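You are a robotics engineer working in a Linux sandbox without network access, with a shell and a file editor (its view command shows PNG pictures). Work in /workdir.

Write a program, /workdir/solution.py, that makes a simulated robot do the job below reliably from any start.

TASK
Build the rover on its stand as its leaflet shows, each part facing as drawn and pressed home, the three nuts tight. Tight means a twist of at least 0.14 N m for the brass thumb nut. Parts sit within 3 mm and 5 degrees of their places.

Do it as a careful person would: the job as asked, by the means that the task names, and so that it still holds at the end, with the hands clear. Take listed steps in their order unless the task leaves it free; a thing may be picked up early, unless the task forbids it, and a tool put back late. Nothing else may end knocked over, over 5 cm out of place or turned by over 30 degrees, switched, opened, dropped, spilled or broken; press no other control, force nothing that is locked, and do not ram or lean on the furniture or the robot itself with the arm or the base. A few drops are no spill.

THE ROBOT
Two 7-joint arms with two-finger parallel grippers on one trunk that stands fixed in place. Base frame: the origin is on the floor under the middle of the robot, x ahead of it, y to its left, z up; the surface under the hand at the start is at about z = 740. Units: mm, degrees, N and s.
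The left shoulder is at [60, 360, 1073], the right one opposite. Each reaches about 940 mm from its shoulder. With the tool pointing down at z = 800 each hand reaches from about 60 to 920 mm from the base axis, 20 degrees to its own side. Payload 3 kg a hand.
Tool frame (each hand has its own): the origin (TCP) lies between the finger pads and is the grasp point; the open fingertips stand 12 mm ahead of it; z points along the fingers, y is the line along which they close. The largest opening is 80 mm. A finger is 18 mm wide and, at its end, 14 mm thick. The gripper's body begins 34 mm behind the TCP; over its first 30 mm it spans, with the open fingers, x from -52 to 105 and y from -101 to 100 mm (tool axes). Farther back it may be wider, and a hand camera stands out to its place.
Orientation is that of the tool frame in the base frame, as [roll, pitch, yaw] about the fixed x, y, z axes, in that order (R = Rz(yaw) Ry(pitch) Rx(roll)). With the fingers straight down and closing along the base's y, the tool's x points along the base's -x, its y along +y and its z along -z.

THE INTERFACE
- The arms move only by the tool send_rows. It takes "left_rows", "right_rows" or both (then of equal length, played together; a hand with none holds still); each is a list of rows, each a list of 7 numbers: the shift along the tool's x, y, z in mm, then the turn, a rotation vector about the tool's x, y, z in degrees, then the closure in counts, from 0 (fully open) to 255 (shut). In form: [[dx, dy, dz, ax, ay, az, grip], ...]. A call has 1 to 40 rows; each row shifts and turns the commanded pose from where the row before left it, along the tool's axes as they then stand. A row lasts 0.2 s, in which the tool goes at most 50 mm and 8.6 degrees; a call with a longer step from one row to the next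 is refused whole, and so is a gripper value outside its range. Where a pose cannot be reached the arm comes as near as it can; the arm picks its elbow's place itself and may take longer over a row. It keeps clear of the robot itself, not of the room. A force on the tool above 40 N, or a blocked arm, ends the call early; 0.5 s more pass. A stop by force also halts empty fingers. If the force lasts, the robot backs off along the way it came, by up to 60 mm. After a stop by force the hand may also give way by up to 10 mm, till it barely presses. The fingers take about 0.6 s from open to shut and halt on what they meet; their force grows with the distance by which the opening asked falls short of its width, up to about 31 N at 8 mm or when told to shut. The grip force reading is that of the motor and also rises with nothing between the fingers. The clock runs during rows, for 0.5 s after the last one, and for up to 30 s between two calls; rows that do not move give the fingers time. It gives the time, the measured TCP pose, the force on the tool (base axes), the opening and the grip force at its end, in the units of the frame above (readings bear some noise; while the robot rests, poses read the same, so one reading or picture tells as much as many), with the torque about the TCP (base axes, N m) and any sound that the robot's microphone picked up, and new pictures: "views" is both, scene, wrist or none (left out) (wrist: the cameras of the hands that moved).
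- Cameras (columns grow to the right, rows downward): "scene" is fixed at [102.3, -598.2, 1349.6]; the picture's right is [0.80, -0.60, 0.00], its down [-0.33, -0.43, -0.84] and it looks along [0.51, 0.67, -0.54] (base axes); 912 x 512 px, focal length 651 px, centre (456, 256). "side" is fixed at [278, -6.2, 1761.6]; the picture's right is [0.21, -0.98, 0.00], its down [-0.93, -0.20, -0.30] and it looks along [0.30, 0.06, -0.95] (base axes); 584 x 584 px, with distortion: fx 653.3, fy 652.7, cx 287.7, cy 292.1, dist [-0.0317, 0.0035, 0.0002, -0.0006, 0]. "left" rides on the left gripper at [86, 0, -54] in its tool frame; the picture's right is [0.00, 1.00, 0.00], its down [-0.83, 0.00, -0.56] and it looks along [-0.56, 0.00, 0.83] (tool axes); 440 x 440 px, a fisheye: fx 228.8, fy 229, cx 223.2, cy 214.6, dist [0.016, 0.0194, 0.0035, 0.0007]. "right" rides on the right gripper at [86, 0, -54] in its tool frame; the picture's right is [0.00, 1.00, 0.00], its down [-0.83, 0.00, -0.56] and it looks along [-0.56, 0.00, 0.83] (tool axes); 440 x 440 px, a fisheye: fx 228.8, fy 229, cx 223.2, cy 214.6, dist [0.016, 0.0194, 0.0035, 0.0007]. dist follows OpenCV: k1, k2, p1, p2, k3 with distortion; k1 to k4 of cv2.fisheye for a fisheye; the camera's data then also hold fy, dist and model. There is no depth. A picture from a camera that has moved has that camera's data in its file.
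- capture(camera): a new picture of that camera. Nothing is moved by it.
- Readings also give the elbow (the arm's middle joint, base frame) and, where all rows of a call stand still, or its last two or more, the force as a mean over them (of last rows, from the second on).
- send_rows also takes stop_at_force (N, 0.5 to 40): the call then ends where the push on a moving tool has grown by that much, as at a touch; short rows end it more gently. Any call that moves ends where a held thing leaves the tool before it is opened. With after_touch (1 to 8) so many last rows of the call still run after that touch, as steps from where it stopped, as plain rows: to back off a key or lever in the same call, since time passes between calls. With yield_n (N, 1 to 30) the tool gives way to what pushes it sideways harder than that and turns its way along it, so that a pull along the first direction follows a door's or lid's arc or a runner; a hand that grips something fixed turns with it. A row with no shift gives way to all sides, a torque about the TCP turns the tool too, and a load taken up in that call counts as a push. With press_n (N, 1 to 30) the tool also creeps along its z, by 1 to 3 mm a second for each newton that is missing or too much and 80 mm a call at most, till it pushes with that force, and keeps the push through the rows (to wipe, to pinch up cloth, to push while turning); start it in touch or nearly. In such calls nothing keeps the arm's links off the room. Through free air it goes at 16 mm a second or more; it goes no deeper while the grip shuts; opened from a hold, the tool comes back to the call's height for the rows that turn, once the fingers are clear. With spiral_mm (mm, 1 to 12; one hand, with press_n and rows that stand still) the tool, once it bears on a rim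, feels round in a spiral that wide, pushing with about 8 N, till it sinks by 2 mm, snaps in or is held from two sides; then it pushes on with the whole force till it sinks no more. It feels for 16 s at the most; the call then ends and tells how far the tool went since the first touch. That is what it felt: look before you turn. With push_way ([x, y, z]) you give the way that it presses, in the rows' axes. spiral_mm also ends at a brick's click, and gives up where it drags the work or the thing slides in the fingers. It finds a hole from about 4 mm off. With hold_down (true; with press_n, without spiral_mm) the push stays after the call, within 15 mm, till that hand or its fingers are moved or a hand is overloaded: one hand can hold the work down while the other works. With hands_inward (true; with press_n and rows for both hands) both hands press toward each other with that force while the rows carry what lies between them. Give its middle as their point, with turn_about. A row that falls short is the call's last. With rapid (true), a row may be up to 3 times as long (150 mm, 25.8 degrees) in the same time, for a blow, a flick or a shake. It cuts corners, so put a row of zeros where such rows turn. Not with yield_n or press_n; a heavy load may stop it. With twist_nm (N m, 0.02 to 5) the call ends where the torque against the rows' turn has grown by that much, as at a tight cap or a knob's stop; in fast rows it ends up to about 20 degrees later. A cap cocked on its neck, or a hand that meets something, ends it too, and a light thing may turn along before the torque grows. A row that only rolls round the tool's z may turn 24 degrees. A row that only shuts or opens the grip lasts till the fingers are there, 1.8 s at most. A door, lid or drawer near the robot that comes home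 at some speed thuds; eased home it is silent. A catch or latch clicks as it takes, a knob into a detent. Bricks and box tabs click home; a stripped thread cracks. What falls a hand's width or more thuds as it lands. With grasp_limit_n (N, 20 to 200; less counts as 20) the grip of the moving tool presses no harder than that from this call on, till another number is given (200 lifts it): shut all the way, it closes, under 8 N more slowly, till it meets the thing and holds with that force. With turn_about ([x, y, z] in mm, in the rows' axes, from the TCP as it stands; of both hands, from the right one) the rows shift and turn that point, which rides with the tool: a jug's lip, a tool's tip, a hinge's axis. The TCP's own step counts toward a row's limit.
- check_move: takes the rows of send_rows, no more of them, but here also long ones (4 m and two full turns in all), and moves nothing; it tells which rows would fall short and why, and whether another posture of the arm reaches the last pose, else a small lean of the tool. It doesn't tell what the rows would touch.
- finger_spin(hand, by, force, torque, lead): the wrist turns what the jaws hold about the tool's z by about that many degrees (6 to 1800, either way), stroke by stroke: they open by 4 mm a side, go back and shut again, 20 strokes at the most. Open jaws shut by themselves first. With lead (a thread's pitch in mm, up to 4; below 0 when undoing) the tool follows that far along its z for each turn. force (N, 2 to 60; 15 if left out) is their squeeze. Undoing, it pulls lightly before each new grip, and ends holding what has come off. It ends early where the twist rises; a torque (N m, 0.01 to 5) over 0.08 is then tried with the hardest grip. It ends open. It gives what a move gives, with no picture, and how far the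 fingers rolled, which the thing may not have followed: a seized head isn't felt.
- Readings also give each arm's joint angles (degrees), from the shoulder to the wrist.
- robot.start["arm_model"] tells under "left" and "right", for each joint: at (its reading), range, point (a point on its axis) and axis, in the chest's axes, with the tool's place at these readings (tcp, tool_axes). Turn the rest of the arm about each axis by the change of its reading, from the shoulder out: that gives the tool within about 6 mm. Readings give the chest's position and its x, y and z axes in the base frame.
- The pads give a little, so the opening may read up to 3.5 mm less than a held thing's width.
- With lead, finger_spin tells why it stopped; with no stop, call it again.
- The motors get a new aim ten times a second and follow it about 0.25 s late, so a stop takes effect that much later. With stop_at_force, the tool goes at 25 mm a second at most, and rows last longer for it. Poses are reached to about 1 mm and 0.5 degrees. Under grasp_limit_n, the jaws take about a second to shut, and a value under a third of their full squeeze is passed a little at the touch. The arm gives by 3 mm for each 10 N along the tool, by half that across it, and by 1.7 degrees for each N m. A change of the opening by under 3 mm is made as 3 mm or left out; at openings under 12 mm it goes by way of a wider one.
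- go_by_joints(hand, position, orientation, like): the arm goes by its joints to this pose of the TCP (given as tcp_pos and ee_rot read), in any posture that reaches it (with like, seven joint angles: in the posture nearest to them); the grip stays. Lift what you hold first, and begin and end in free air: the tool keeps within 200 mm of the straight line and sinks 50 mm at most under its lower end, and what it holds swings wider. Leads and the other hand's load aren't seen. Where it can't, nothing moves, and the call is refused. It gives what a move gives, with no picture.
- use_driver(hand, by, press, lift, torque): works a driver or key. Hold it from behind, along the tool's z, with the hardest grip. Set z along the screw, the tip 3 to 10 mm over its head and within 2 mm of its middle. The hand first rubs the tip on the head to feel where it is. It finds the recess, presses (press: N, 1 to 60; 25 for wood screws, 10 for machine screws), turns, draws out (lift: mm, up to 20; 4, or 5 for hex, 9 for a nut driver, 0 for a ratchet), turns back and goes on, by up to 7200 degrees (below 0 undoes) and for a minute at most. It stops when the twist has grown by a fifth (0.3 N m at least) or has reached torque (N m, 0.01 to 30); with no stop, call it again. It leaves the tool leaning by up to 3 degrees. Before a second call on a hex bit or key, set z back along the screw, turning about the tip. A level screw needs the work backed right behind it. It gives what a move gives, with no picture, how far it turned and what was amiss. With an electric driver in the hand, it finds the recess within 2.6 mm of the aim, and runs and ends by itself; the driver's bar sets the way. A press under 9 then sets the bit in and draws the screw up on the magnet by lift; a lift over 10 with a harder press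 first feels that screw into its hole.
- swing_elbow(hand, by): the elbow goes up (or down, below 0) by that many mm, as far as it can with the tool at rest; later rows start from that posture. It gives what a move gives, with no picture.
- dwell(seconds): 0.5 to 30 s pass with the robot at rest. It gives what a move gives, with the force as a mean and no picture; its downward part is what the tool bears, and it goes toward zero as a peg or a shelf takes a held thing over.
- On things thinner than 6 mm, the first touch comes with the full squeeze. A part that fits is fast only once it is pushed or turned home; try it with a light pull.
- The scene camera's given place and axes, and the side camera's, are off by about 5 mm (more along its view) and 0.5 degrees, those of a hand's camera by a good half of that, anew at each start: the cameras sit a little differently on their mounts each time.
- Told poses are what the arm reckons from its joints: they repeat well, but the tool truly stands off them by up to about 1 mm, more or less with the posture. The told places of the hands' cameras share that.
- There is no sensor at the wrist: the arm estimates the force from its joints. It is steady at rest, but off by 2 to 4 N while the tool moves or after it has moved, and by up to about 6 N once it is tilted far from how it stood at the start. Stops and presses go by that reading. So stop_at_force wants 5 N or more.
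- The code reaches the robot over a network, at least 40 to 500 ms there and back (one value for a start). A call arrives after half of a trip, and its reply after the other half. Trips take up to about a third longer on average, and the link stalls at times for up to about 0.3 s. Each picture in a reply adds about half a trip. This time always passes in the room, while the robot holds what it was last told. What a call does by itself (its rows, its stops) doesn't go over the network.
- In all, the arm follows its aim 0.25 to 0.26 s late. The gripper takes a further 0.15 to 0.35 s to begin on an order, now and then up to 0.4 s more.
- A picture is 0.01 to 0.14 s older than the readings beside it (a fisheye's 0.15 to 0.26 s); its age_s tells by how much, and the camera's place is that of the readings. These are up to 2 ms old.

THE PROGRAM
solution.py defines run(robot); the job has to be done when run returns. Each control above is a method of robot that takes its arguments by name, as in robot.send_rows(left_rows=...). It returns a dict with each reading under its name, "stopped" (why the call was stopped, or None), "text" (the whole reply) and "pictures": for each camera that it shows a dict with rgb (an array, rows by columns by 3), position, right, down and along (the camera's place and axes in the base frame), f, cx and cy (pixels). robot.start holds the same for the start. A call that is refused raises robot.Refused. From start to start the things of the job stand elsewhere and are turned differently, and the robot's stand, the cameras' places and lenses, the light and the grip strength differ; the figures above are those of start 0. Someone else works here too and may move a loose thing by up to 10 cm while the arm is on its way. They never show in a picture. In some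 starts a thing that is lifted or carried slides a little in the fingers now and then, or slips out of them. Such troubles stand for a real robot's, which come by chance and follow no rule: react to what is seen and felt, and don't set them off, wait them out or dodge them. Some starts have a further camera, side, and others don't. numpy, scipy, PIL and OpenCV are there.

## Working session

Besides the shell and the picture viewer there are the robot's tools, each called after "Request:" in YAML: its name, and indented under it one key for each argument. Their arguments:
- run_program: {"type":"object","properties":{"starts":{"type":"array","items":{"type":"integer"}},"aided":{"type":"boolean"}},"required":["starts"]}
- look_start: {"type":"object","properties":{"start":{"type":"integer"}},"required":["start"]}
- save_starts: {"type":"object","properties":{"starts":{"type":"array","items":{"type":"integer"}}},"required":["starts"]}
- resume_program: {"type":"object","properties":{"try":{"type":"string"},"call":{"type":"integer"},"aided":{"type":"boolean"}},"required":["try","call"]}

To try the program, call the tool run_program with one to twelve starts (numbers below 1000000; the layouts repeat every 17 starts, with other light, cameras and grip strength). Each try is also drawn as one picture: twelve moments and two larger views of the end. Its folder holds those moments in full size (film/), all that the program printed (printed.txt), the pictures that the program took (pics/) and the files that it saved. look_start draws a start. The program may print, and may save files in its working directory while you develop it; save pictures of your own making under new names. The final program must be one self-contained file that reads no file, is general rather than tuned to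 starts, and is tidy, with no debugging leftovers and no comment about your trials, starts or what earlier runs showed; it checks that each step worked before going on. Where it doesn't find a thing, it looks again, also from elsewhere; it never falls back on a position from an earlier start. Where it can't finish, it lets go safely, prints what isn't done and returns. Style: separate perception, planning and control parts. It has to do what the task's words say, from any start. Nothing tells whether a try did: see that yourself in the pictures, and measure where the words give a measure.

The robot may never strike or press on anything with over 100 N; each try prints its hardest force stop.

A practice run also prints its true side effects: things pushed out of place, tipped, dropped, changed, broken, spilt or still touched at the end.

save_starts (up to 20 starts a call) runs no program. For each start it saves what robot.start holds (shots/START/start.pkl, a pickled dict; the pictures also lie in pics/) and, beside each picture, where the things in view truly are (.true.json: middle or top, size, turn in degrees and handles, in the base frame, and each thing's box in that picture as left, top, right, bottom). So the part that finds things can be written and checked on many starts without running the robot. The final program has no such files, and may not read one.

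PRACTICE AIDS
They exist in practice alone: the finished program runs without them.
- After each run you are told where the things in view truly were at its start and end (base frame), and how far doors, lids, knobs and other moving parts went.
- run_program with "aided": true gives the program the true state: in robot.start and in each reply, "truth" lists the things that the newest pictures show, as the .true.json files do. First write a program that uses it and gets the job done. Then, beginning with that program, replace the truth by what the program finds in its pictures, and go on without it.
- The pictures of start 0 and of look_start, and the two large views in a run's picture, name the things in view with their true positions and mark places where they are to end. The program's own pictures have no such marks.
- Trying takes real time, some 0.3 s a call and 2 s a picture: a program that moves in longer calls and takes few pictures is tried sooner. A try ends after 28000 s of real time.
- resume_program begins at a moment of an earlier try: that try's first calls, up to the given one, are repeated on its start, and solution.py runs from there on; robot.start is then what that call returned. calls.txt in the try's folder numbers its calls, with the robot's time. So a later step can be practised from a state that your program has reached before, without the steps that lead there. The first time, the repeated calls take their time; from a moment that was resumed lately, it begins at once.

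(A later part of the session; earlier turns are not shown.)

```bash
cd /workdir && cat src/h_job.py
```

```text
# ----------------------------------------------------------------------------
# Control: the job
# ----------------------------------------------------------------------------


class Builder:
    ATTEMPTS = 20
    THREAD_PITCH, TIGHT = 1.25, 0.14

    def __init__(self, robot):
        self.robot = robot
        self.arms = {side: Arm(robot, side) for side in ("left", "right")}
        _CAMS.update({side: arm.camera for side, arm in self.arms.items()})  #dev
        self.work, self.shunned, self.last_seen, self.thread, self.trouble = None, [], {}, 0.0, ""
        self.chance, self.jolted = np.random.default_rng(0), False

    # Moving about

    def planner(self, without=(), fitted=None):
        relief = Relief(self.work.bench, self.work.scene(without, fitted))
        return Planner({side: arm.linkage for side, arm in self.arms.items()}, relief, self.shunned)

    def use(self, side):
        """One arm, with the other out of its way."""
        for arm in self.arms.values():
            if arm.side != side or arm.askew():
                self.park(arm)
        self.arms[side].parked = False
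        return self.arms[side]

    def park(self, arm):
        if not arm.parked:
            self.travel(arm, tool_pose((430, -arm.linkage.sense * 600, 1030), 180 - arm.linkage.sense * 25))
            arm.straighten()
            arm.parked = True
        return True

    def legs(self, arm, goal):
        if self.work is None:
            return [arm.linkage.sweep(arm.aim, goal, arm.joints[6])]
        points = [HAND_POINTS, finger_points(round(max(arm.width, arm.opening)))]
        points += [carry(arm.load.pose, cloud(arm.load.kind, 4))] if arm.load else []
        return self.planner().route(arm.side, arm.aim, goal, arm.joints[6], np.vstack(points))

    def travel(self, arm, goal):
        for _ in range(3):
            if all(arm.move(*leg, step=45 if len(leg) > 1 else 30) for leg in self.legs(arm, goal)):
                if apart(arm.aim, arm.pose)[0] > 1.3:
                    arm.settle(goal, 1.3)
                return
            if length(arm.force) > 12:
                arm.rise(30)
                break
        raise Setback("the arm fell short")

    def look(self, side, point, yaw=180, tilt=15, ahead=190):
        """A list with a sight of a point, or with none where the arm can't get one."""
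        relief = self.work and self.planner().relief
        for pose in self.arms[side].linkage.vantages(np.asarray(point, float), yaw, tilt, ahead):
            if not relief or relief.room(carry(pose, HAND_POINTS) - 15 * UP, 10) == 10:
                arm = self.use(side)
                self.attempt(self.travel, arm, pose)
                return [Sight(arm.view())]
        return []

    def nearer_side(self, point):
        return min(self.arms, key=lambda side: length(point - self.arms[side].linkage.shoulder) + 40 * self.arms[side].parked)

    def sides(self):
        """Both arms' names, the one at work first."""
        return sorted(self.arms, key=lambda side: self.arms[side].parked)

    # Finding things

    def sweep_bench(self, side, middle):
        """Sights of one arm's side of the bench."""
        sense, spots = -self.arms[side].linkage.sense, ((-30, 100, 290), (60, 190, 190), (-140, 170, 190))
        return sum((self.look(side, (middle[0] + x, middle[1] + sense * y, BENCH_TOP), ahead=ahead) for x, y, ahead in spots), [])

    def look_for_chassis(self):
        for side, (x, y) in itertools.product(self.arms, ((650, 100), (650, 0), (560, 260))):
            spot = x, -self.arms[side].linkage.sense * y, BENCH_TOP
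            for sight in self.look(side, spot, ahead=290):
                guess = find_chassis(sight, spot)
                if guess is not None:
                    return guess
        raise Setback("the chassis isn't found")

    def survey(self):
        guess, sights, close = self.look_for_chassis(), [], []
        for side in self.sides():
            sense, wide = self.arms[side].linkage.sense, self.sweep_bench(side, guess[:3, 3])
            ways = (180 + sense * 90, 0), (180, 0), (180 - sense * 90, 20)
            around = sum((self.look(side, guess[:3, 3], yaw, tilt, 115) for yaw, tilt in ways), [])
            sights, close = sights + wide + around, close + wide[:1] + around
        self.work = Workplace(sights, close, guess)
        log('chassis', six(self.work.chassis), 'stand', six(self.work.stand), [arm.camera.mount for arm in self.arms.values()], self.work.agreement)  #dev
        if self.work.agreement < 0.5:
            raise Setback("the pictures of the chassis don't agree")
        self.work.take_stock(sights, 350)
        if any(self.work.missing(step.kind) for step in STEPS):
            self.work.take_stock(self.sights_of_bench(), 440)
        return True

    def sights_of_bench(self):
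        middle, sights = self.work.stand[:3, 3] + np.r_[self.chance.uniform(-30, 30, 2), 0], []
        for side in self.sides():
            sense = -self.arms[side].linkage.sense
            sights += self.sweep_bench(side, middle)
            for x, y, yaw in (-140, 20, 180), (20, 100, 180 - sense * 70), (-30, 300, 180):
                sights += self.look(side, (middle[0] + x, middle[1] + sense * y, BENCH_TOP), yaw, 10, 150)
        return sights

    def sights_around(self, point, ahead):
        side, yaws = self.nearer_side(point), np.array([180, 110, 250]) + self.chance.uniform(-15, 15)
        sights = sum((self.look(side, point, yaw, 10, ahead) for yaw in yaws), [])
        for sight in sights:
            self.work.bench.trim(sight)
        return sights

    def discover(self, kind, sights, middle, reach):
        """A part that some sights show within reach of a point, or None.  A doubtful match gets a closer look."""
        find = self.work.search(sights, kind, middle, reach)
        if 0.4 < find.score < self.work.SURE:
            sights = self.sights_around(find.centre, 90)
            find = self.work.search(sights, kind, find.centre, 40, find)
        log('discover', kind, find.score, find.centre, 'up', find.pose[2, :3].round(2).tolist(), 'yaw', heading(find.pose[:3, 0]), 'fallen', find.fallen)  #dev
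        [keep('discover', sight.view, [(SHAPES[kind], find.pose)]) for sight in sights[-3:]]  #dev
        return self.work.add(find, sights) if find.score > self.work.LIKE + 0.06 * find.fallen else None

    def look_for(self, kind):
        """Search where a part was last seen, then all over the bench."""
        work, find = self.work, None
        if kind in self.last_seen:
            spot = np.r_[self.last_seen.pop(kind)[:2], BENCH_TOP]
            find = self.discover(kind, self.sights_around(spot, 170), spot, 190)
        find = find or self.discover(kind, self.sights_of_bench(), work.stand[:3, 3], 450)
        if not find:
            work.impostors = [(name, pose) for name, pose in work.impostors if name != kind]
        return find

    def lose(self, find, suspect=False):
        """Forget a part's place.  A suspect that never matched well is taken for something else."""
        self.work.loose.remove(find)
        self.last_seen[find.kind] = find.centre
        if suspect and find.score < 0.7 and not find.fallen:
            self.work.impostors.append((find.kind, find.pose))

    def check_neighbours(self, arm, find):
        view = arm.view()
        sight = Sight(view)
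        for other in self.work.loose[:]:
            near = other is not find and apart(other.pose, find.pose)[0] < 200
            if near and sight.worth(SHAPES[other.kind], other.pose) > 0 and not self.work.confirm(other, view):
                self.lose(other)

    def check_stock(self):
        """Look the bench over again for loose parts that have left their places."""
        sights = self.sights_of_bench()
        for find in self.work.loose[:]:
            seen = settled(sights, find.kind, [find.pose])
            log('check stock', find.kind, seen.score, apart(seen.pose, find.pose)[0])  #dev
            if seen.score < self.work.LIKE or apart(seen.pose, find.pose)[0] > 5:
                self.lose(find)

    # Taking, carrying and setting down

    def ways(self, step):
        """The further poses that the tool takes at a seat, as changes in the base frame."""
        if step.kind == "nut":
            return [spun(np.eye(4), self.work.seat(step)[:3, 3], angle) for angle in (-30, -60)]
        return [shift(*-self.work.way(step) * (step.entry + 8))] if step.kind == "wheel" else []

    def choose(self, step):
        """A loose part, its transfer, and whether that leads straight to the step's seat.  A fallen part comes first."""
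        for find in self.work.loose:
            if find.fallen:
                picks = self.planner().picks(find.kind, find.pose)
                return find, self.planner([find]).righting(find.kind, picks, self.chance.integers(360)), False
        options, seat, ways = [], self.work.seat(step), self.ways(step)
        for find in sorted(self.work.finds(step.kind), key=merit, reverse=True):
            doubt, planner = 20 * max(0.0, 0.72 - find.score), self.planner([find])
            limit = min([cost for cost, *_ in options], default=math.inf) - doubt
            transfer = planner.transfer(step.kind, find.pose, seat, ways, limit)
            options.append((transfer.cost + doubt, find, transfer, planner))
        _, find, transfer, planner = min(options, key=first)
        if transfer.cost > (12 if step.kind == "wheel" else 3):
            relay = planner.relay(step.kind, find.pose, seat, ways, transfer.cost - 2)
            if relay.cost < math.inf:
                return find, relay, False
        return find, transfer, True

    def take(self, find, transfer):
        """Look at a loose part, close the fingers on it, and check the hold."""
        arm, grasp, pick, planned = self.use(transfer.side), transfer.grasp, transfer.pick, find.pose
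        log('take', find.kind, find.pose[:3, 3], transfer.side, f'cost {transfer.cost:.1f} tilt {grasp.tilt} rough {grasp.rough} width {grasp.width:.1f} pick {pick.cost:.1f} open {pick.opening:.0f} place {transfer.place.cost:.1f}', np.round(arm.linkage.posture(pick.tool)), np.round(arm.linkage.posture(transfer.place.tool)))  #dev
        arm.opening = pick.opening
        self.travel(arm, raised(pick.tool, Planner.LOOK_HEIGHT))
        view = arm.view()
        if not self.work.confirm(find, view) and (not find.fallen or Sight(view).worth(SHAPES[find.kind], find.pose) > 0):
            self.shunned += [pick.tool] if find.fallen else []
            self.lose(find, True)
            raise Setback("the part isn't where it was")
        change, (distance, angle) = find.pose @ inverse(planned), apart(planned, find.pose)
        if distance > 5 or angle > 6:
            raise Setback("the part has moved")
        tool = change @ pick.tool
        arm.move(raised(tool, 42), step=8)
        if not arm.feel(tool, 5) and apart(arm.pose, tool)[0] > 3:
            self.shunned.append(tool)
            arm.rise()
            self.check_neighbours(arm, find)
            raise Setback("something is in the way of the hand")
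        seen = self.work.sighting(find, arm.view(), 2)
        if seen.score < 0.45 or apart(seen.pose, find.pose)[0] > 5.5:
            self.shunned.append(tool)
            arm.rise()
            raise Setback("the part isn't between the fingers")
        arm.jaws(0, 2)
        least, most = (-math.inf, 5) if grasp.rough else (-2.8, 1.2)
        if arm.empty or not least < arm.width - grasp.width < most:
            self.shunned.append(tool)
            self.lose(find, arm.empty)
            arm.let_go(pick.opening)
            arm.rise()
            self.check_neighbours(arm, find)
            raise Setback("the fingers didn't close on the part")
        x, _, z = (inverse(arm.pose) @ change @ pick.part @ grasp.pose)[:3, 3]
        load = Load(find.kind, grasp, find.pose, shift(x, 0, z) @ inverse(grasp.pose), arm.view())
        keep('taken', load.view, [(SHAPES[load.kind], load.view.tool @ load.pose)])  #dev
        self.work.loose.remove(find)
        arm.load = load
        arm.rise(35)
        return arm

    def check_hold(self, arm):
        """See whether the load has slid in the fingers, and by how much."""
        load, view = arm.load, arm.view()
        slide, score = slide_between(load.view, view, SHAPES[load.kind], load.pose_as_taken)
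        load.pose = slide @ load.pose_as_taken
        log('  slide', six(shift(z=-7) @ slide @ shift(z=7))[[0, 2, 4]], 'score', score, 'width', view.width, load.view.width); keep('hover', view, [(SHAPES[load.kind], view.tool @ load.pose)])  #dev
        if score < 0.18 or abs(view.width - load.view.width) > 2.5:
            raise Setback("the part sits badly in the fingers")

    def set_down(self, arm, hold):
        """Lower the load till it rests, let go, and see how it lies."""
        find = Find(arm.load.kind, hold.part, 1.0)
        self.travel(arm, raised(hold.tool, 30))
        arm.feel(raised(hold.tool, -6), 4)
        arm.let_go(max(hold.opening, arm.width + 6))
        self.last_seen[find.kind] = find.centre
        arm.rise(80)
        self.look_for(find.kind)

    def put_aside(self, arm):
        """Set the load down where there is room, however it sits in the fingers."""
        load, planner = arm.load, self.planner()
        grasp = Grasp(inverse(load.pose), arm.width + 1, rough=True)
        stops = [load.origin] if load.kind == "wheel" else [load.origin] + sum(planner.stops(load.kind), [])
        hold = min((planner.hold(arm.side, grasp, lookalikes(load.kind, stop), planner.PICK_GAPS) for stop in stops), key=price)
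        if hold.cost == math.inf:
            hold = Hold(0, load.origin, load.origin @ load.grasp.pose, arm.width + 10)
        self.set_down(arm, hold)

    def move_away(self, find):
        """Take a loose part to a free spot from which it can be fitted later."""
        step = [step for step in STEPS if step.kind == find.kind][-1]
        relay = self.planner([find]).relay(find.kind, find.pose, self.work.seat(step))
        log('move away', find.kind, relay.cost)  #dev
        if relay.cost < math.inf:
            self.set_down(self.take(find, relay), relay.place)
        return relay.cost < math.inf

    def clear_the_way(self):
        """Move those parts now that the growing rover would hem in."""
        turns = {step.kind: index for index, step in enumerate(STEPS) if step.kind not in ("battery", "wheel")}
        for find in self.work.loose[:]:
            if find in self.work.loose and find.kind in turns and apart(find.pose, self.work.stand)[0] < 200:
                if not self.planner([find], STEPS[:turns[find.kind]]).picks(find.kind, find.pose, 7):
                    self.attempt(self.move_away, find)
                    self.empty_hands()

    def unblock(self, find):
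        """Move a neighbour that keeps the hand from a part; failing that, have the part looked at afresh."""
        others = [other for other in self.work.loose if other is not find and other.kind != "wheel"]
        for other in sorted(others, key=lambda other: apart(other.pose, find.pose)[0])[:3]:
            if self.planner([find, other]).picks(find.kind, find.pose) and self.move_away(other):
                return
        self.lose(find, True)

    # Fitting parts

    def depth(self, arm, step):
        """How far the load still is from its seat, along the way that it goes in."""
        seat, load = (carry(pose, centre_of_mass(step.kind)) for pose in (self.work.seat(step), arm.pose @ arm.load.pose))
        return (seat - load) @ self.work.way(step)

    def offer(self, arm, step, place):
        """Bring the load just before its seat, allowing for how it sits in the fingers."""
        way, hover = self.work.way(step), step.entry + (8 if step.kind == "wheel" else 14)
        goal = place.part @ inverse(arm.load.pose)
        if apart(arm.aim, goal)[0] > hover + 6 or apart(arm.aim, goal)[1] > 5:
            self.travel(arm, moved(goal, -way * hover))
        self.check_hold(arm)
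        goal = place.part @ inverse(arm.load.pose)
        if max(apart(goal, place.tool)) > 3:
            grasp, planner = Grasp(inverse(arm.load.pose), arm.load.grasp.width), self.planner()
            hold = planner.hold(arm.side, grasp, lookalikes(step.kind, self.work.seat(step)), planner.RELEASE_GAPS, self.ways(step))
            log('  replanned hold', hold.cost, place.cost)  #dev
            if hold.cost > place.cost + 3:
                raise Setback("the part has slid too far in the fingers")
            place, goal = hold, hold.tool
            if max(apart(arm.aim, moved(goal, -way * hover))) > 10:
                self.travel(arm, moved(goal, -way * hover))
        arm.move(moved(goal, -way * hover))
        if not arm.feel(moved(goal, -way * (step.entry + 3)), 4) and self.depth(arm, step) > step.entry + 4.5:
            arm.move(moved(goal, -way * hover), step=6)
            raise Setback("something is in the way of the part")
        arm.settle(moved(goal, -way * (step.entry + 3)))
        return place

    def enter(self, arm, step):
        """Feel the load into its socket or onto its stud, and press it home.  Tells whether it is there."""
        way = self.work.way(step)
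        for _ in range(2):
            arm.feel(moved(arm.aim, way * (self.depth(arm, step) + 3)))
            log('  felt', step.name, self.depth(arm, step))  #dev
            if self.depth(arm, step) > step.inside - 0.5 and not arm.snapped:
                arm.spiral(way, 14 if step.snaps else 8, 3.5)
                log('  spiral', step.name, self.depth(arm, step), 'lateral', six(inverse(self.work.seat(step)) @ arm.pose @ arm.load.pose)[:3], arm.snapped)  #dev
            depth = self.depth(arm, step)
            if step.snaps and (depth < step.inside + 1.2 or arm.snapped):
                arm.push(way, (14, 20, 24, 28, 31, 31))
                log('  pressed', step.name, self.depth(arm, step), arm.snapped)  #dev
                return arm.snapped
            if depth < step.inside or depth > step.entry - 3:
                return depth < step.inside
        return False

    def insert(self, arm, step, place):
        arm.snapped, way = False, self.work.way(step)
        for _ in range(3):
            place = self.offer(arm, step, place)
            if self.enter(arm, step):
                break
            if not arm.feel(moved(arm.aim, way * (self.depth(arm, step) - step.entry - 8)), 4) and self.depth(arm, step) < 1.5:
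                break
        else:
            self.jolted = True
            raise Setback("the part doesn't go in")
        if step.kind == "nut":
            self.thread = step.entry
            arm.move(raised(arm.aim, -1.5))
            arm.circle((arm.pose @ arm.load.pose)[:3, 3], 60)
        arm.let_go(place.opening)
        self.work.fitted.append(step)
        if step.kind == "wheel":
            self.jolted = True
            arm.move(moved(arm.aim, -way * (step.entry + 8)), step=7)
        arm.rise()

    def fit(self, step):
        """Take a part to its seat, or at least one stage nearer."""
        for kind in list(self.last_seen):
            if self.work.missing(kind) > 0:
                self.look_for(kind)
        if not self.work.finds(step.kind):
            self.look_for(step.kind)
        if not self.work.finds(step.kind):
            raise Setback("the part isn't found")
        find, transfer, direct = self.choose(step)
        if transfer.cost == math.inf:
            self.unblock(find)
            raise Setback("there is no way to take the part")
        arm = self.take(find, transfer)
        if direct:
            self.insert(arm, step, transfer.place)
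        else:
            self.set_down(arm, transfer.place)

    def reseat(self):
        """Where the rover rides on the stand's tabs, ease it back in, holding it by the part that was fitted last."""
        work, self.jolted = self.work, False
        for step in work.fitted[-1:] * 4:
            pose = work.rover_pose(self.sights_around(work.chassis[:3, 3], 130))
            if leaning("chassis", pose) < 1.25:
                return
            grip = self.planner(fitted=work.fitted[:-1]).grip(step.kind, work.seat(step))
            log('reseat', step.name, grip.cost)  #dev
            if grip.cost == math.inf:
                return
            arm, home, downhill = self.use(grip.side), grip.pick.tool, unit(across(pose[:3, 2], UP))
            tool, arm.opening = pose @ inverse(work.chassis) @ home, grip.pick.opening
            self.travel(arm, raised(tool, 40))
            if arm.feel(tool, 4):
                arm.jaws(0, 2)
                slide = across(work.chassis[:3, 3] - pose[:3, 3], UP) + 1.5 * downhill
                arm.move(moved(tool, slide), moved(home, downhill - UP), home, step=1, rest=1)
                arm.let_go(grip.pick.opening)
            arm.rise()

    def check_seat(self, step, within):
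        """How far a fitted part is seen from its seat, if at all.  One that turns up elsewhere counts as loose again."""
        work, side, seat = self.work, self.sides()[0], self.work.seat(step)[:3, 3]
        error = work.at_seat(self.arms[side].view(), step)
        for yaw in 180, 120, 240:
            if error is None or length(error) > within:
                errors = [work.at_seat(sight.view, step) for sight in self.look(self.nearer_side(seat), seat, yaw, ahead=110)]
                error = min((other for other in [error] + errors if other is not None), key=length, default=None)
        if error is None or (step.lies_loose and length(error) > within):
            work.fitted.remove(step)
            self.last_seen[step.kind] = seat
            find = self.attempt(self.look_for, step.kind)
            if find:
                if work.strays(find, step):
                    raise Setback("the part didn't stay in its place")
                work.loose.remove(find)
            work.fitted.append(step)
        return error

    def tighten(self, step):
        """Run a nut down stroke by stroke, and on till it has borne the twist asked for several times running."""
        centre = self.work.seat(step)[:3, 3]
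        stroke = self.planner().stroke(centre)
        if stroke.cost == math.inf:
            raise Setback("there is no way to turn the nut")
        log('stroke', stroke.cost, stroke.side, stroke.grasp.tilt, stroke.start, stroke.arc)  #dev
        arm, grasp, firm = self.use(stroke.side), stroke.grasp, 0
        start = shift(*centre) @ turn(z=stroke.start) @ grasp.pose

        def swing(angle, sink=0.0):
            if grasp.tilt:
                arm.circle(centre, angle, sink)
            else:
                arm.move(raised(arm.aim, -sink / 2))
                arm.roll(angle)

        def level():
            return np.clip(self.thread - 0.7, 0, None)

        arm.opening = grasp.width + 6
        self.travel(arm, raised(start, level() + 25))
        free, self.thread = arm.feel(raised(start, level()), 4), max(self.thread, 0)
        while free and self.thread > -6:
            arm.settle(raised(start, level()), 0.6)
            arm.jaws(0)
            if abs(arm.width - grasp.width + 1) > 2:
                break
            if self.thread <= 0:
                firm = 0 if arm.circle(centre, 40, 0.3, twist_nm=self.TIGHT) else firm + 1
                log('  twist test', firm)  #dev
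            turned, arc = wrap(heading(start[:3, 1]) - heading(arm.aim[:3, 1])), min(stroke.arc, 90) if firm else stroke.arc
            height, self.thread = level(), self.thread - self.THREAD_PITCH * arc / 360
            swing(max(arc - turned, 5), height - level() + 0.3)
            held = arm.torque[2]  #dev
            arm.let_go(grasp.width + 6)
            log('  twist', held - arm.torque[2], 'thread', self.thread)  #dev
            swing(-arc)
            if firm >= 3 and (grasp.tilt or arm.spin_tight(self.TIGHT + 0.01, self.THREAD_PITCH)):
                arm.rise()
                return
        arm.let_go(grasp.width + 6)
        arm.rise()
        raise Setback("the nut doesn't get tight")

    def finish(self, step):
        """Check a fitted part, and do up a nut."""
        if step.kind == "nut":
            self.check_seat(step, step.entry + 2)
            self.tighten(step)
        within = 2 if step.kind == "deck" else 3
        error = self.check_seat(step, within)
        if error is None or length(error) > within:
            self.thread, self.jolted = 0.0 if error is None else error[2], True
            raise Setback("the part isn't seen in its place")
        return True

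    # The whole job

    def attempt(self, action, *arguments):
        """What an action gives, or None after a setback."""
        try:
            return action(*arguments)
        except (Setback, self.robot.Refused) as setback:
            log('SETBACK', setback); print(f'setback [{_LOG[1]}]', getattr(arguments[-1] if arguments else 0, 'name', ''), setback)  #dev
            self.trouble = str(setback)
            return None

    def empty_hands(self):
        for arm in self.arms.values():
            for _ in range(3):
                if arm.load and not arm.empty:
                    self.attempt(self.put_aside, arm)
            if arm.load:
                self.last_seen[arm.load.kind], arm.load = arm.pose[:3, 3], None
                if not arm.empty:
                    arm.feel(placed(arm.aim, np.r_[arm.aim[:2, 3], BENCH_TOP]), 5)
                    arm.let_go(arm.width + 10)
                    arm.rise()

    def do(self, step):
        """Whether a step has been done and checked."""
        checks = 3 if step.kind == "nut" else 2
        for count in range(self.ATTEMPTS):
            self.empty_hands()
            if self.jolted:
                self.attempt(self.reseat)
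            if step not in self.work.fitted:
                if count % 5 == 4:
                    self.attempt(self.check_stock)
                self.attempt(self.fit, step)
            elif self.attempt(self.finish, step):
                return True
            elif step in self.work.fitted:
                checks -= 1
                if not checks:
                    break
        return False

    def build(self):
        if any(self.attempt(self.survey) for _ in range(2)):
            self.clear_the_way()
            for step in STEPS:
                log('=====', step.name)  #dev
                if not self.do(step):
                    if step not in self.work.fitted:
                        break
                    print(f"Not sure of the {step.name}: {self.trouble}.")
                log('DONE', step.name, True)  #dev
        left = [step.name for step in STEPS if self.work is None or step not in self.work.fitted]
        if left:
            print(f"Not done: {', '.join(left)} ({self.trouble}).")
        self.empty_hands()
        for side in self.sides():
            self.attempt(self.park, self.arms[side])


def run(robot):
    Builder(robot).build()
```

```bash
cd /workdir && cat src/f_plan.py src/g_arm.py
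```

```text
# ----------------------------------------------------------------------------
# Planning: what an arm can reach, where there is room, how to hold a part
# ----------------------------------------------------------------------------


def tool_pose(position, yaw, tilt=0.0):
    """Fingers down, the camera on the side that yaw names; a tilt above 0 points the fingers toward that side."""
    return shift(*position) @ turn(z=yaw) @ turn(x=180) @ turn(y=tilt)


def yaw_and_lean(pose):
    """A tool's orientation as a yaw with the fingers down, followed by a lean about a level axis."""
    lean = unit(np.cross(-UP, pose[:3, 2])) * angle_between(-UP, pose[:3, 2])
    return heading((turn(*-lean) @ pose)[:3, 0]), lean


class Linkage:
    """The posture of an arm with its elbow up."""

    UPPER, FORE, CRANK, WRIST, FLANGE = 326.6, 392.8, 12.1, 88.0, 207.0

    def __init__(self, start, side):
        chest = np.array(start["chest axes"]).T
        self.sense = 1 if side == "right" else -1
        self.shoulder = np.array(start["chest position"]) + chest @ start["arm_model"][side]["point"][0]

    def posture(self, poses):
        """The wrist's distance from the shoulder, its bend, its twist about the forearm, and the last joint's angle."""
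        axis = poses[..., :3, 2]
        flange = poses[..., :3, 3] - self.FLANGE * axis - self.shoulder
        forearm = unit(across(flange, UP)) - 0.3 * UP
        for _ in range(3):
            outward = unit(across(forearm, axis))
            span = flange - self.WRIST * outward
            stretch, along = np.sqrt(dot(span, span)), unit(span)
            cosine = (self.FORE ** 2 + stretch ** 2 - self.UPPER ** 2) / (2 * self.FORE * stretch)
            dip, below = np.arccos(np.minimum(cosine, 1)) + math.radians(self.CRANK), unit(across(-UP, along))
            forearm = along * np.cos(dip) + below * np.sin(dip)
        twist = angle_between(across(axis, forearm), below * np.cos(dip) - along * np.sin(dip))
        roll = self.sense * np.degrees(np.arctan2(dot(poses[..., :3, 1], outward), -dot(poses[..., :3, 0], outward)))
        return stretch[..., 0], angle_between(forearm, axis), twist, wrap(roll[..., 0] + 50) - 50

    def strain(self, poses):
        """Near 0 for an easy pose, more toward the limits, infinite beyond them."""
        stretch, bend, twist, roll = self.posture(poses)
        flange = poses[..., :3, 3] - self.FLANGE * poses[..., :3, 2] - self.shoulder
        inward = self.sense * np.degrees(np.arctan2(flange[..., 1], flange[..., 0]))
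        within = (285 < stretch) & (stretch < 714) & (bend > 12) & (twist < 70) & (-198 < roll) & (roll < 95) & (inward < 56)
        over = ((stretch - 686) / 14, (340 - stretch) / 40, (28 - bend) / 12, (twist - 40) / 25,
                (abs(roll + 50) - 120) / 25, (inward - 45) / 6)
        return np.where(within, sum(np.maximum(value, 0) ** 2 for value in over) + abs(roll + 20) / 600, math.inf)

    def sweep(self, start, goal, roll):
        """Poses from start to goal that turn the wrist, which stands at roll, the way round that it can go."""
        (yaw, lean), (goal_yaw, goal_lean) = yaw_and_lean(start), yaw_and_lean(goal)
        swing = wrap(heading(goal[:3, 3] - self.shoulder) - heading(start[:3, 3] - self.shoulder))
        expected = swing - self.sense * (self.posture(goal)[3] - roll)
        change = expected + wrap(goal_yaw - yaw - expected)
        count = math.ceil(max(apart(start, goal)[0] / 44, math.hypot(change, length(goal_lean - lean)) / 8.0, 1))
        poses = []
        for share in np.linspace(0, 1, count + 1)[1:]:
            pose = turn(*(lean + share * (goal_lean - lean))) @ tool_pose((0, 0, 0), yaw + share * change)
            poses.append(placed(pose, start[:3, 3] + share * (goal[:3, 3] - start[:3, 3])))
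        return poses

    def vantages(self, point, yaw, tilt, ahead):
        """Poses that have a point some way ahead of the fingers, leaning no more than the reach asks, the best first."""
        outward = unit(across(point - self.shoulder, UP))
        upright = tool_pose((0, 0, 0), heading(outward) + yaw, tilt) @ shift(-20, 0, -ahead)
        leans = np.arange(-12, 43, 6)
        poses = np.array([shift(*point) @ turn(*np.cross(outward, UP) * lean) @ upright for lean in leans])
        costs = self.strain(poses) + abs(leans) / 20
        return [poses[n] for n in np.argsort(costs) if costs[n] < math.inf]


HAND_POINTS = np.vstack([surface(HAND[:-1], 7), surface(HAND[-1:], 18)])


def finger_points(width):
    return surface(finger_shape(width), 3)


@functools.lru_cache(maxsize=None)
def hand_corners(width):
    points = np.vstack([HAND_POINTS, finger_points(width)])
    return points[ConvexHull(points).vertices]


def lane(width, offset):
    """Points, level with the fingertips, of the way that is swept in closing on a part which lies off their middle."""
    ys = np.sign(offset) * (width / 2 + 2 + np.arange(-abs(offset), abs(offset), 3))
    return np.array([(x, y, 12) for x in (-9, 0, 9) for y in ys])


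def headroom(tools, width):
    """How far the hand and its fingers keep above the bench at some poses."""
    return (tools[..., 2, :3] @ hand_corners(round(width)).T).min(-1) + tools[..., 2, 3] - BENCH_TOP


class Relief:
    """The height of everything on the bench, as it is and widened by some margins."""

    MARGINS = 0, 1.5, 4, 10

    def __init__(self, bench, scene):
        self.bench, self.size = bench, len(bench.leaflets) * bench.STEP
        heights = BENCH_TOP + cv2.resize(bench.leaflets, (self.size, self.size), interpolation=cv2.INTER_NEAREST)
        for kind, pose in scene:
            points = carry(pose, cloud(kind, 0.7))
            np.maximum.at(heights, self.cells(points), points[:, 2].astype(np.float32))
        discs = [cv2.getStructuringElement(cv2.MORPH_ELLIPSE, (2 * int(margin) + 1,) * 2) for margin in self.MARGINS]
        self.layers = [cv2.dilate(heights, disc) for disc in discs]
        self.clutter = BENCH_TOP + cv2.resize(bench.clutter, (self.size, self.size), interpolation=cv2.INTER_NEAREST)

    def cells(self, points):
        return tuple(np.clip(points[:, :2] - self.bench.middle + self.bench.REACH + 0.5, 0, self.size - 1).astype(int).T)

    def room(self, points, above):
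        """The widest margin that some points keep, beside things and up to above over them; -1 where they touch."""
        cells = self.cells(points)
        for margin, layer in zip(self.MARGINS[::-1], self.layers[::-1]):
            if (points[:, 2] - layer[cells]).min() > min(margin + 0.3, above):
                return margin
        return -1

    def in_clutter(self, points):
        return bool((points[:, 2] < self.clutter[self.cells(points)]).any())

    def hand_cost(self, tool):
        points = carry(tool, HAND_POINTS)
        return {10: 0, 4: 1.0, 1.5: 4.0}.get(self.room(points, 10), math.inf) + self.in_clutter(points)

    def finger_cost(self, tool, width):
        points = carry(tool, finger_points(round(2 * width) / 2))
        cost = {10: 0, 4: 0.1, 1.5: 0.8, 0: 0.8}.get(self.room(points, 1.2), math.inf) + self.in_clutter(points)
        return cost + 1.2 * np.clip(3.2 - (points[:, 2] - self.layers[1][self.cells(points)]).min(), 0, 2)

    def has_room_for(self, kind, pose):
        points = carry(pose, cloud(kind, 4))
        return self.room(points + 11 * UP, 10) == 10 and not self.in_clutter(points + UP)

    def free_spots(self):
        """Bare places in front of the stand, the roomiest first."""
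        taken = np.maximum(self.layers[0], self.clutter) > BENCH_TOP + 0.5
        space = cv2.distanceTransform((~taken).astype(np.uint8), cv2.DIST_L2, 3)
        spots = grid(self.bench.middle, 240, BENCH_TOP, 10).reshape(-1, 3)
        handy = np.r_[self.bench.middle - (170, 0), BENCH_TOP]
        merit = np.minimum(space[self.cells(spots)], 70) - 0.06 * np.linalg.norm(spots - handy, axis=1)
        chosen = []
        for spot in spots[np.argsort(-merit)][:500]:
            if all(length(spot - other) > 55 for other in chosen):
                chosen.append(spot)
        return chosen[:8]


class Grasp:
    """A pose of the tool in a part's frame.  A rough one may shift the part as it closes: it is good for carrying only."""

    def __init__(self, pose, width, cost=0.0, tilt=0, rough=False):
        self.pose, self.width, self.cost, self.tilt, self.rough = pose, width, cost, tilt, rough


@functools.lru_cache(maxsize=None)
def grasps(kind, skews=(0,)):
    """The ways to hold a part from above without touching it elsewhere, the plainest first."""
    found = []
    flips, skews = ((0,), (0,)) if ROUND.get(kind) == 2 else ((0, 180), skews)
    tilts = 0, 6, -6, 12, -12, 18, -18, 24, -24, 30, 38, 46
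    for rank, (middle, yaw, width, bites) in enumerate(PINCHES[kind]):
        for flip, skew, tilt, (depth, bite) in itertools.product(flips, skews, tilts, enumerate(bites)):
            pose = tool_pose(middle, yaw + flip + skew, tilt) @ shift(z=bite - 12)
            x, y, z = carry(inverse(pose), cloud(kind, 1.5)).T
            between = (abs(x) < 10) & (abs(y) < width / 2 + 22) & (z < 12.8)
            met, aside = y[between], x[between]
            squares_up = skew * (aside[met.argmax()] - aside[met.argmin()]) > 0
            fits = squares_up and np.ptp(met) < width + 14 if skew else abs(met).max() < width / 2 + 0.8
            if fits and not ((abs(x) < 30) & (z < -31)).any():
                cost = 0.8 * rank + 0.5 * depth + 0.6 * (tilt / 20) ** 2 + abs(tilt) / 100 + bool(skew) + abs(skew) / 15
                pose, span = (pose @ shift(y=(met.min() + met.max()) / 2), np.ptp(met)) if skew else (pose, width)
                found.append(Grasp(pose, span, cost, tilt, bool(skew)))
    return sorted(found, key=price)


def rough_grasps(kind, frames, tilts, slack):
    """The ways to pinch a part about its middle, the tool tilted in one of some frames, where the pads meet it opposite each other.

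    slack is how far the two touches may be out of line, as a share of the width."""
    found = []
    for frame, tilt, aside, bite in itertools.product(frames, tilts, (0, 5, -5), (7, 4, 1, -2)):
        pose = placed(frame, centre_of_mass(kind)) @ tool_pose((0, 0, 0), 0, tilt) @ shift(aside, 0, bite - 12)
        x, y, z = carry(inverse(pose), cloud(kind, 1.5)).T
        between, on_pad = (abs(x) < 10) & (z < 13), (abs(x) < 8) & (abs(z - 3) < 8)
        if on_pad.any() and np.ptp(y[between]) < 75.5:
            ends = y[between].min(), y[between].max()
            touches = [np.c_[x, z][on_pad & (abs(y - end) < 0.3 + 3 * slack)] for end in ends]
            if all(len(touch) for touch in touches):
                low, high = np.maximum(*(touch.min(0) for touch in touches)), np.minimum(*(touch.max(0) for touch in touches))
                if (high - low).min() > -1.5 - slack * np.ptp(ends) and (slack or (high - low).max() > 4):
                    cost = 12 / max((high - low).max(), 4) + length((low + high) / 2 - (-aside, 12 - bite)) / 10 + (7 - bite) / 6
                    cost += 20 * slack - min((high - low).min(), 0) / 2
                    found.append(Grasp(pose @ shift(y=np.mean(ends)), np.ptp(ends), cost, tilt, True))
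    return sorted(found, key=price)


@functools.lru_cache(maxsize=None)
def grasps_all_round(kind):
    """The ways to pinch a part along its x or its y, from whatever side."""
    yaws = {1: (90, 270), 2: (0,)}.get(ROUND.get(kind), (0, 90, 180, 270))
    return rough_grasps(kind, [turn(z=yaw) for yaw in yaws], range(-180, 180, 6), 0)


def grasps_from_above(kind, pose):
    """The ways to pinch a part as it lies, in whatever direction."""
    return rough_grasps(kind, [inverse(pose) @ turn(z=yaw) for yaw in range(0, 360, 15)], range(-36, 49, 12), 0.3)


def lookalikes(kind, pose, step=15):
    """The poses in which a part looks the same."""
    if kind not in ROUND:
        return pose[None]
    step, middle = step if abs(pose[2, ROUND[kind]]) > 0.9 else 6, shift(*centre_of_mass(kind))
    poses = np.array([pose @ middle @ turn(*np.eye(3)[ROUND[kind]] * angle) @ inverse(middle) for angle in range(0, 360, step)])
    reversible = kind == "sleeve" and leaning(kind, pose) > 45
    return np.vstack([poses, poses @ shift(z=28) @ turn(x=180)]) if reversible else poses


class Hold:
    """One end of a transfer: the part's pose, the tool's pose and how far the fingers open there."""

    def __init__(self, cost, part=None, tool=None, opening=None):
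        self.cost, self.part, self.tool, self.opening = cost, part, tool, opening


class Transfer:
    def __init__(self, cost, side=None, grasp=None, pick=None, place=None):
        self.cost, self.side, self.grasp, self.pick, self.place = cost, side, grasp, pick, place


class Stroke:
    """A way to turn a nut: the tool's pose about the nut's axis goes clockwise from the angle start by arc."""

    def __init__(self, cost, side=None, grasp=None, start=None, arc=None):
        self.cost, self.side, self.grasp, self.start, self.arc = cost, side, grasp, start, arc


def price(option):
    return option.cost


class Planner:
    """Plans among the things of a relief.  Gaps and offsets come with what speaks against them."""

    LOOK_HEIGHT = 60
    PICK_GAPS = (16, 0), (10, 0.4), (6, 1.2), (4, 2.5)
    RELEASE_GAPS = (4.5, 0), (2.5, 0.3)
    OFFSETS = (0, 0), (9, 1.5), (-9, 1.5), (17, 2.2), (-17, 2.2), (24, 3), (-24, 3), (27, 3), (-27, 3)
    SKEWS = 0, 15, -15, 30, -30, 45, -45

    def __init__(self, linkages, relief, shunned=()):
        self.linkages, self.relief, self.shunned = linkages, relief, shunned

    def hold(self, side, grasp, parts, gaps, ways=(), offsets=OFFSETS[:1], limit=math.inf):
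        """The best of some poses of a part for a grasp.  ways gives the further poses that the tool has to take.

        With an offset the hand stands to one side, and the closing fingers draw the part to their middle."""
        options, tools = [], parts @ grasp.pose
        steep = -tools[:, 2, 2] > (0.4 if grasp.rough else 0.55)
        parts = parts[steep & (abs(tools[:, 2, 1]) < 0.6) & (headroom(tools, grasp.width) > 0.3)]
        for offset, dislike in offsets if len(parts) else ():
            tools = np.array([way @ parts @ grasp.pose @ shift(y=offset) for way in (np.eye(4), *ways)])
            slant = abs(tools[0, :, 2, 1])
            strain = self.linkages[side].strain(np.concatenate([tools, shift(z=self.LOOK_HEIGHT) @ tools[-1:]])).max(0)
            costs = np.where(offset and slant > 0.1, math.inf, dislike + strain + 4 * slant ** 2)
            options += [(costs[n], parts[n], tools[:, n], offset) for n in np.flatnonzero(costs < limit)]
        best = Hold(math.inf)
        for cost, part, tools, offset in sorted(options, key=first):
            if cost >= limit:
                break
            if offset and self.relief.room(carry(tools[0], lane(grasp.width, offset)), 0) < 0:
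                continue
            span = grasp.width + 2 * abs(offset)
            cost += max(self.relief.hand_cost(tool) for tool in tools)
< truncated lines 284-315 >
...K_GAPS, limit=best.cost - grasp.cost)
                best = min(best, Transfer(grasp.cost + pick.cost, side, grasp, pick), key=price)
        return best

    def stops(self, kind):
        """Poses in which a part can be set down on the bench, spot by spot."""
        yaws = (0,) if ROUND.get(kind) == 2 else range(0, 360, 45)
        for spot in self.relief.free_spots():
            poses = [shift(*spot[:2]) @ turn(z=yaw) @ rests(kind)[0] for yaw in yaws]
            yield [pose for pose in poses if self.relief.has_room_for(kind, pose)]

    def lifts(self, kind, starts, ways, limit, spread):
        """Transfers without a place for those of some grasps that cost up to spread more than the best."""
        found = []
        for grasp, side in itertools.product(ways, self.linkages):
            if grasp.cost < limit:
                pick = self.pick(side, kind, grasp, starts, limit - grasp.cost)
                if pick.cost < math.inf:
                    found.append(Transfer(grasp.cost + pick.cost, side, grasp, pick))
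                    limit = min(limit, found[-1].cost + spread)
        return sorted(found, key=price)

    def picks(self, kind, start, limit=math.inf):
        """The best ways just to lift a part."""
        starts, found = lookalikes(kind, start, 5), []
        if leaning(kind, start) < 20:
            found = self.lifts(kind, starts, grasps(kind, self.SKEWS), limit, 2.5)[:12]
        if has_fallen(kind, start) and not found:
            found = self.lifts(kind, starts[::3], grasps_all_round(kind), limit, 8)
        return found or self.lifts(kind, start[None], grasps_from_above(kind, start), limit, 3)

    def righting(self, kind, picks, facing):
        """The transfer, among some picks, that leaves a fallen part as near to upright as can be at a free spot.

        Where it is likely to fall over again, it is turned by about facing, so that the hand gets at it another way."""
        options, best, spots = [], Transfer(math.inf), self.relief.free_spots()[:4]
        for leg, tilt in itertools.product(picks, range(-36, 67, 3)):
            parts = [tool_pose((0, 0, 0), 0, tilt + slip) @ inverse(leg.grasp.pose) for slip in (0, -6, 6, -12, 12)]
            ends = np.array([lean_at_rest(kind, tuple(part[2, :3].round(2))) for part in parts])
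            cost = leg.cost + np.mean(9 * (ends > 8) + ends / 12) + leaning(kind, parts[0]) / 8
            options.append((cost, leg, parts[0], range(facing - 45, facing + 46, 30) if ends[0] > 8 else range(0, 360, 30)))
        for cost, leg, part, yaws in sorted(options, key=first):
            if cost >= best.cost - 0.2:
                break
            part = grounded(kind, placed(part, (0, 0, 0)))
            lowest = headroom(part @ leg.grasp.pose, 40)
            if lowest > 2 and cost + 4 * (lowest < 4.3) < best.cost - 0.2:
                parts = [shift(*spot[:2]) @ turn(z=yaw) @ part for spot in spots for yaw in yaws]
                parts = np.array([pose for pose in parts if self.relief.has_room_for(kind, pose)]).reshape(-1, 4, 4)
                place = self.hold(leg.side, leg.grasp, parts, ((79.9 - leg.grasp.width, 0), (12, 1.5)), limit=best.cost - cost)
                if place.cost < math.inf:
                    best = Transfer(cost + place.cost, leg.side, leg.grasp, leg.pick, place)
        return best

    def relay(self, kind, start, goal, ways=(), limit=math.inf):
        """The first of two transfers that take a part to its goal by way of a free spot.  Its cost is that of both."""
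        best, picks = Transfer(math.inf), self.picks(kind, start, limit)
        for count, stops in enumerate(self.stops(kind) if picks else ()):
            for stop in stops:
                second = self.transfer(kind, stop, goal, ways, limit - picks[0].cost).cost
                for leg in picks:
                    cost = leg.cost + second
                    if cost < limit:
                        place = self.hold(leg.side, leg.grasp, lookalikes(kind, stop), self.PICK_GAPS, limit=limit - cost)
                        if place.cost < math.inf:
                            best = Transfer(cost + place.cost, leg.side, leg.grasp, leg.pick, place)
                            limit = best.cost - 0.2
            if best.cost < picks[0].cost + 2 + 1.5 * count:
                break
        return best

    def stroke(self, centre):
        """The best way to turn the nut that sits at a centre."""
        best, angles = Stroke(math.inf), np.arange(0, 360, 10)
        spins = np.array([shift(*centre) @ turn(z=angle) for angle in angles])
        for grasp, (side, linkage) in itertools.product(grasps("nut"), self.linkages.items()):
            tools = spins @ grasp.pose
            strains = linkage.strain(tools)
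            if grasp.cost + 300 / min(270, 10 * (strains < 3).sum() + 1) < best.cost:
                costs = [strain + self.relief.hand_cost(tool) + self.relief.finger_cost(tool, grasp.width + 6)
                         if strain < 3 else math.inf for strain, tool in zip(strains, tools)]
                for start in range(len(angles)):
                    worst = np.maximum.accumulate(np.take(costs, start - np.arange(28), mode="wrap"))
                    totals = grasp.cost + worst[1:] + 300 / angles[1:28]
                    if totals.min() < best.cost:
                        best = Stroke(totals.min(), side, grasp, angles[start], angles[1 + totals.argmin()])
        return best

    def route(self, side, start, goal, roll, points):
        """Legs, each a list of poses, that lead from start to goal and keep some points of the tool clear of everything."""
        best, linkage, floor = (math.inf, None), self.linkages[side], min(start[2, 3], goal[2, 3])
        detours = itertools.product((0, 80, 170), (0, 20, 45, 75, 110, 150, 200))
        for back, rise in sorted(detours, key=lambda detour: 2 * detour[0] + detour[1]):
            corners = [raised(pose, max(0.0, floor + rise - pose[2, 3])) for pose in (start, goal)]
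            corners[1:1] = [moved(pose, (-min(back, max(0.0, pose[0, 3] - 480)), 0, 0)) for pose in corners if back]
            legs, middle = [[pose] for pose in corners + [goal]], len(corners) // 2
            legs[middle] = linkage.sweep(corners[middle - 1], corners[middle], roll)
            poses = sum(legs[:-1], [])
            strains = linkage.strain(np.array(poses))
            faults = sum(strain == math.inf and apart(start, pose)[0] > 5 for pose, strain in zip(poses, strains))
            fine = (a @ nudge(six(inverse(a) @ b) * share) for a, b in zip(poses, poses[1:])
                    for share in np.linspace(0, 1, 3 + int(apart(a, b)[0] / 12))[1:])
            for pose in itertools.chain(poses[:1], fine):
                if faults >= best[0]:
                    break
                faults += {10: 0, 4: 3, 1.5: 10}.get(self.relief.room(carry(pose, points) - 4 * UP, 10), 100)
            best = min(best, (faults, legs), key=first)
            if not faults:
                break
        log('route faults', best[0], 'back', back, 'rise', rise) if best[0] else 0  #dev
        return best[1]
# ----------------------------------------------------------------------------
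# Control: one arm
# ----------------------------------------------------------------------------


class Setback(Exception):
    """Something didn't go as planned; the step can be tried again."""


class Load:
    """A part in a hand: where it came from, its pose in the tool's frame, and the view of it as it was taken."""

    def __init__(self, kind, grasp, origin, pose, view):
        self.kind, self.grasp, self.origin, self.view = kind, grasp, origin, view
        self.pose = self.pose_as_taken = pose


class Arm:
    """One arm with its hand and camera.  aim is the pose that the rows sent so far add up to."""

    PLAIN = [0, -20, 0, 140, 0, 60, 0]

    def __init__(self, robot, side):
        self.robot, self.side = robot, side
        self.linkage = Linkage(robot.start, side)
        self.camera = Camera(robot.start["pictures"][side])
        self.snapped, self.parked, self.load = False, False, None
        self._read(robot.start)
        self.aim, self.opening = self.pose.copy(), 80.0

    def _read(self, reply):
        self.reply = reply
        self.pose = shift(*reply[self.side + "_tcp_pos"])
        self.pose[:3, :3] = Rotation.from_euler("xyz", reply[self.side + "_ee_rot"], degrees=True).as_matrix()
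        self.width = reply[self.side + "_gripper_width"]
        self.force = np.array(reply[self.side + "_ft_force"], float)
        self.torque = np.array(reply[self.side + "_torque"], float)
        self.joints = reply[self.side + "_joint angles"]
        self.snapped |= "snap" in reply["text"].partition("heard")[2]
        return reply

    @property
    def empty(self):
        return self.width < 2

    def _rows(self, poses, step):
        """Rows of tenths of a mm or degree, each with the aim that it leads to."""
        rows, aim, last = [], self.aim, self.aim
        for pose in poses:
            way = six(inverse(last) @ pose)
            count = math.ceil(max(length(way[:3]) / step, length(way[3:]) / 8.3) - 0.004)
            for share in range(1, count + 1):
                row = np.round(six(inverse(aim) @ last @ nudge(way * share / count)), 1)
                aim = aim @ nudge(row)
                rows.append((row, aim))
            last = pose if count else last
        return rows

    def _send(self, rows, rest, bearing=False, **options):
        rows = rows + [(np.zeros(6), rows[-1][1] if rows else self.aim)] * rest
        for start in range(0, len(rows), 40):
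            batch = rows[start:start + 40]
            grip = int(np.clip(round(255 * (1 - self.opening / 80)), 0, 255))
            numbers = [[float(value) for value in row] + [grip] for row, _ in batch]
            reply = self._read(self.robot.send_rows(**{self.side + "_rows": numbers}, **options))
            distance, angle = apart(batch[-1][1], self.pose)
            short = bool(reply["stopped"]) or (not bearing and (distance > 6 or angle > 4))
            log_call(self, len(batch), options, distance, angle)  #dev
            self.aim = self.pose.copy() if short or "press_n" in options else batch[-1][1]
            if self.load and "left the tool" in str(reply["stopped"]) and not self.empty:
                self.move(rest=4)
            if self.load and self.empty:
                raise Setback("the part slipped out of the fingers")
            if short:
                return False
        return True

    def move(self, *poses, step=45.0, rest=0, **options):
        """Go through the poses and stand still for some rows.  Tells whether the last pose was reached."""
        return self._send(self._rows(poses, step), rest, **options)

    def roll(self, angle):
        """Turn about the tool's own z, which may go faster than other turns."""
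        count = math.ceil(abs(angle) / 23.5)
        row = np.array([0, 0, 0, 0, 0, round(angle / count, 1)])
        return self._send([(row, self.aim @ nudge(row * (n + 1))) for n in range(count)], 0)

    def circle(self, centre, angle, sink=0.0, **options):
        """Turn clockwise about the upright through a point, sinking a little on the way."""
        shares = np.linspace(0, 1, math.ceil(abs(angle) / (4 if options else 8)) + 1)[1:]
        return self.move(*(raised(spun(self.aim, centre, -angle * share), -sink * share) for share in shares), **options)

    def rise(self, height=Planner.LOOK_HEIGHT):
        """Go up; empty fingers first slide off along their pads."""
        clear = moved(self.aim, 12 * (UP if self.load else unit(across(UP, self.aim[:3, 1]))))
        self.move(clear, raised(clear, height - 12), step=12)

    def settle(self, goal, within=0.35):
        """Go to a pose in free air, then take out what the joints' friction leaves."""
        reached = self.move(goal, step=12, rest=1)
        for _ in range(2):
            if reached and max(apart(self.pose, goal)) > within:
                self.aim = self.pose.copy()
                reached = self.move(goal, rest=1)
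        return reached

    def feel(self, goal, step=3):
        """Go slowly toward a pose.  A touch counts when it is felt twice at one place.  Tells whether the way was free."""
        touched = None
        for _ in range(5):
            if self.move(goal, step=step, stop_at_force=7):
                return True
            if touched is not None and apart(touched, self.pose)[0] < 1.5:
                break
            touched = self.pose
        return False

    def spiral(self, way, force, width):
        """Feel round for a hole, pushing along a way."""
        self.move(rest=3, press_n=force, spiral_mm=width, push_way=[float(value) for value in way @ self.pose[:3, :3]])

    def push(self, way, forces):
        """Bear straight along a way with one force after another till something snaps, then ease off."""
        idle, free = self.force, True
        for force in forces:
            missing = force * way + self.force - idle
            free = self.move(moved(self.aim, 0.15 * missing + 0.22 * (missing @ way) * way), step=3, rest=1, bearing=True)
            if self.snapped or not free:
                break
        if free:
            self.move(placed(self.aim, self.pose[:3, 3]), step=5, rest=1)

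    def spin_tight(self, torque, pitch):
        """Whether the nut between the open fingers comes to bear a twist about the tool's z."""
        reply = self._read(self.robot.finger_spin(hand=self.side, by=120, force=30, torque=torque, lead=pitch))
        log_call(self, 0, {'spin': 1}, 0, 0)  #dev
        self.aim = self.pose.copy()
        return "torque" in str(reply["stopped"])

    def jaws(self, opening, rest=1):
        self.opening = opening
        self.move(rest=rest)

    def let_go(self, opening):
        held, self.load = self.width, None
        for more in 0, 3, 6:
            self.jaws(min(max(opening, held + 3) + more, 80), 2)
            if self.width > held + 1.8:
                return

    def askew(self):
        """Whether the elbow or the wrist has wandered far from its plain posture."""
        return abs(self.joints[2]) > 45 or abs(self.joints[4]) > 115

    def straighten(self):
        if abs(self.joints[2]) > 25 or abs(self.joints[4]) > 60:
            position, orientation = (self.reply[self.side + name] for name in ("_tcp_pos", "_ee_rot"))
            with contextlib.suppress(self.robot.Refused):
                self._read(self.robot.go_by_joints(hand=self.side, position=position, orientation=orientation, like=self.PLAIN))
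                log_call(self, 0, {'joints': 1}, 0, 0)  #dev
                self.aim = self.pose.copy()

    def view(self):
        self.move(rest=1)
        reply = self.robot.capture(camera=self.side)
        count_picture()  #dev
        return View(self.camera, reply["pictures"][self.side], self.pose, self.width)
```

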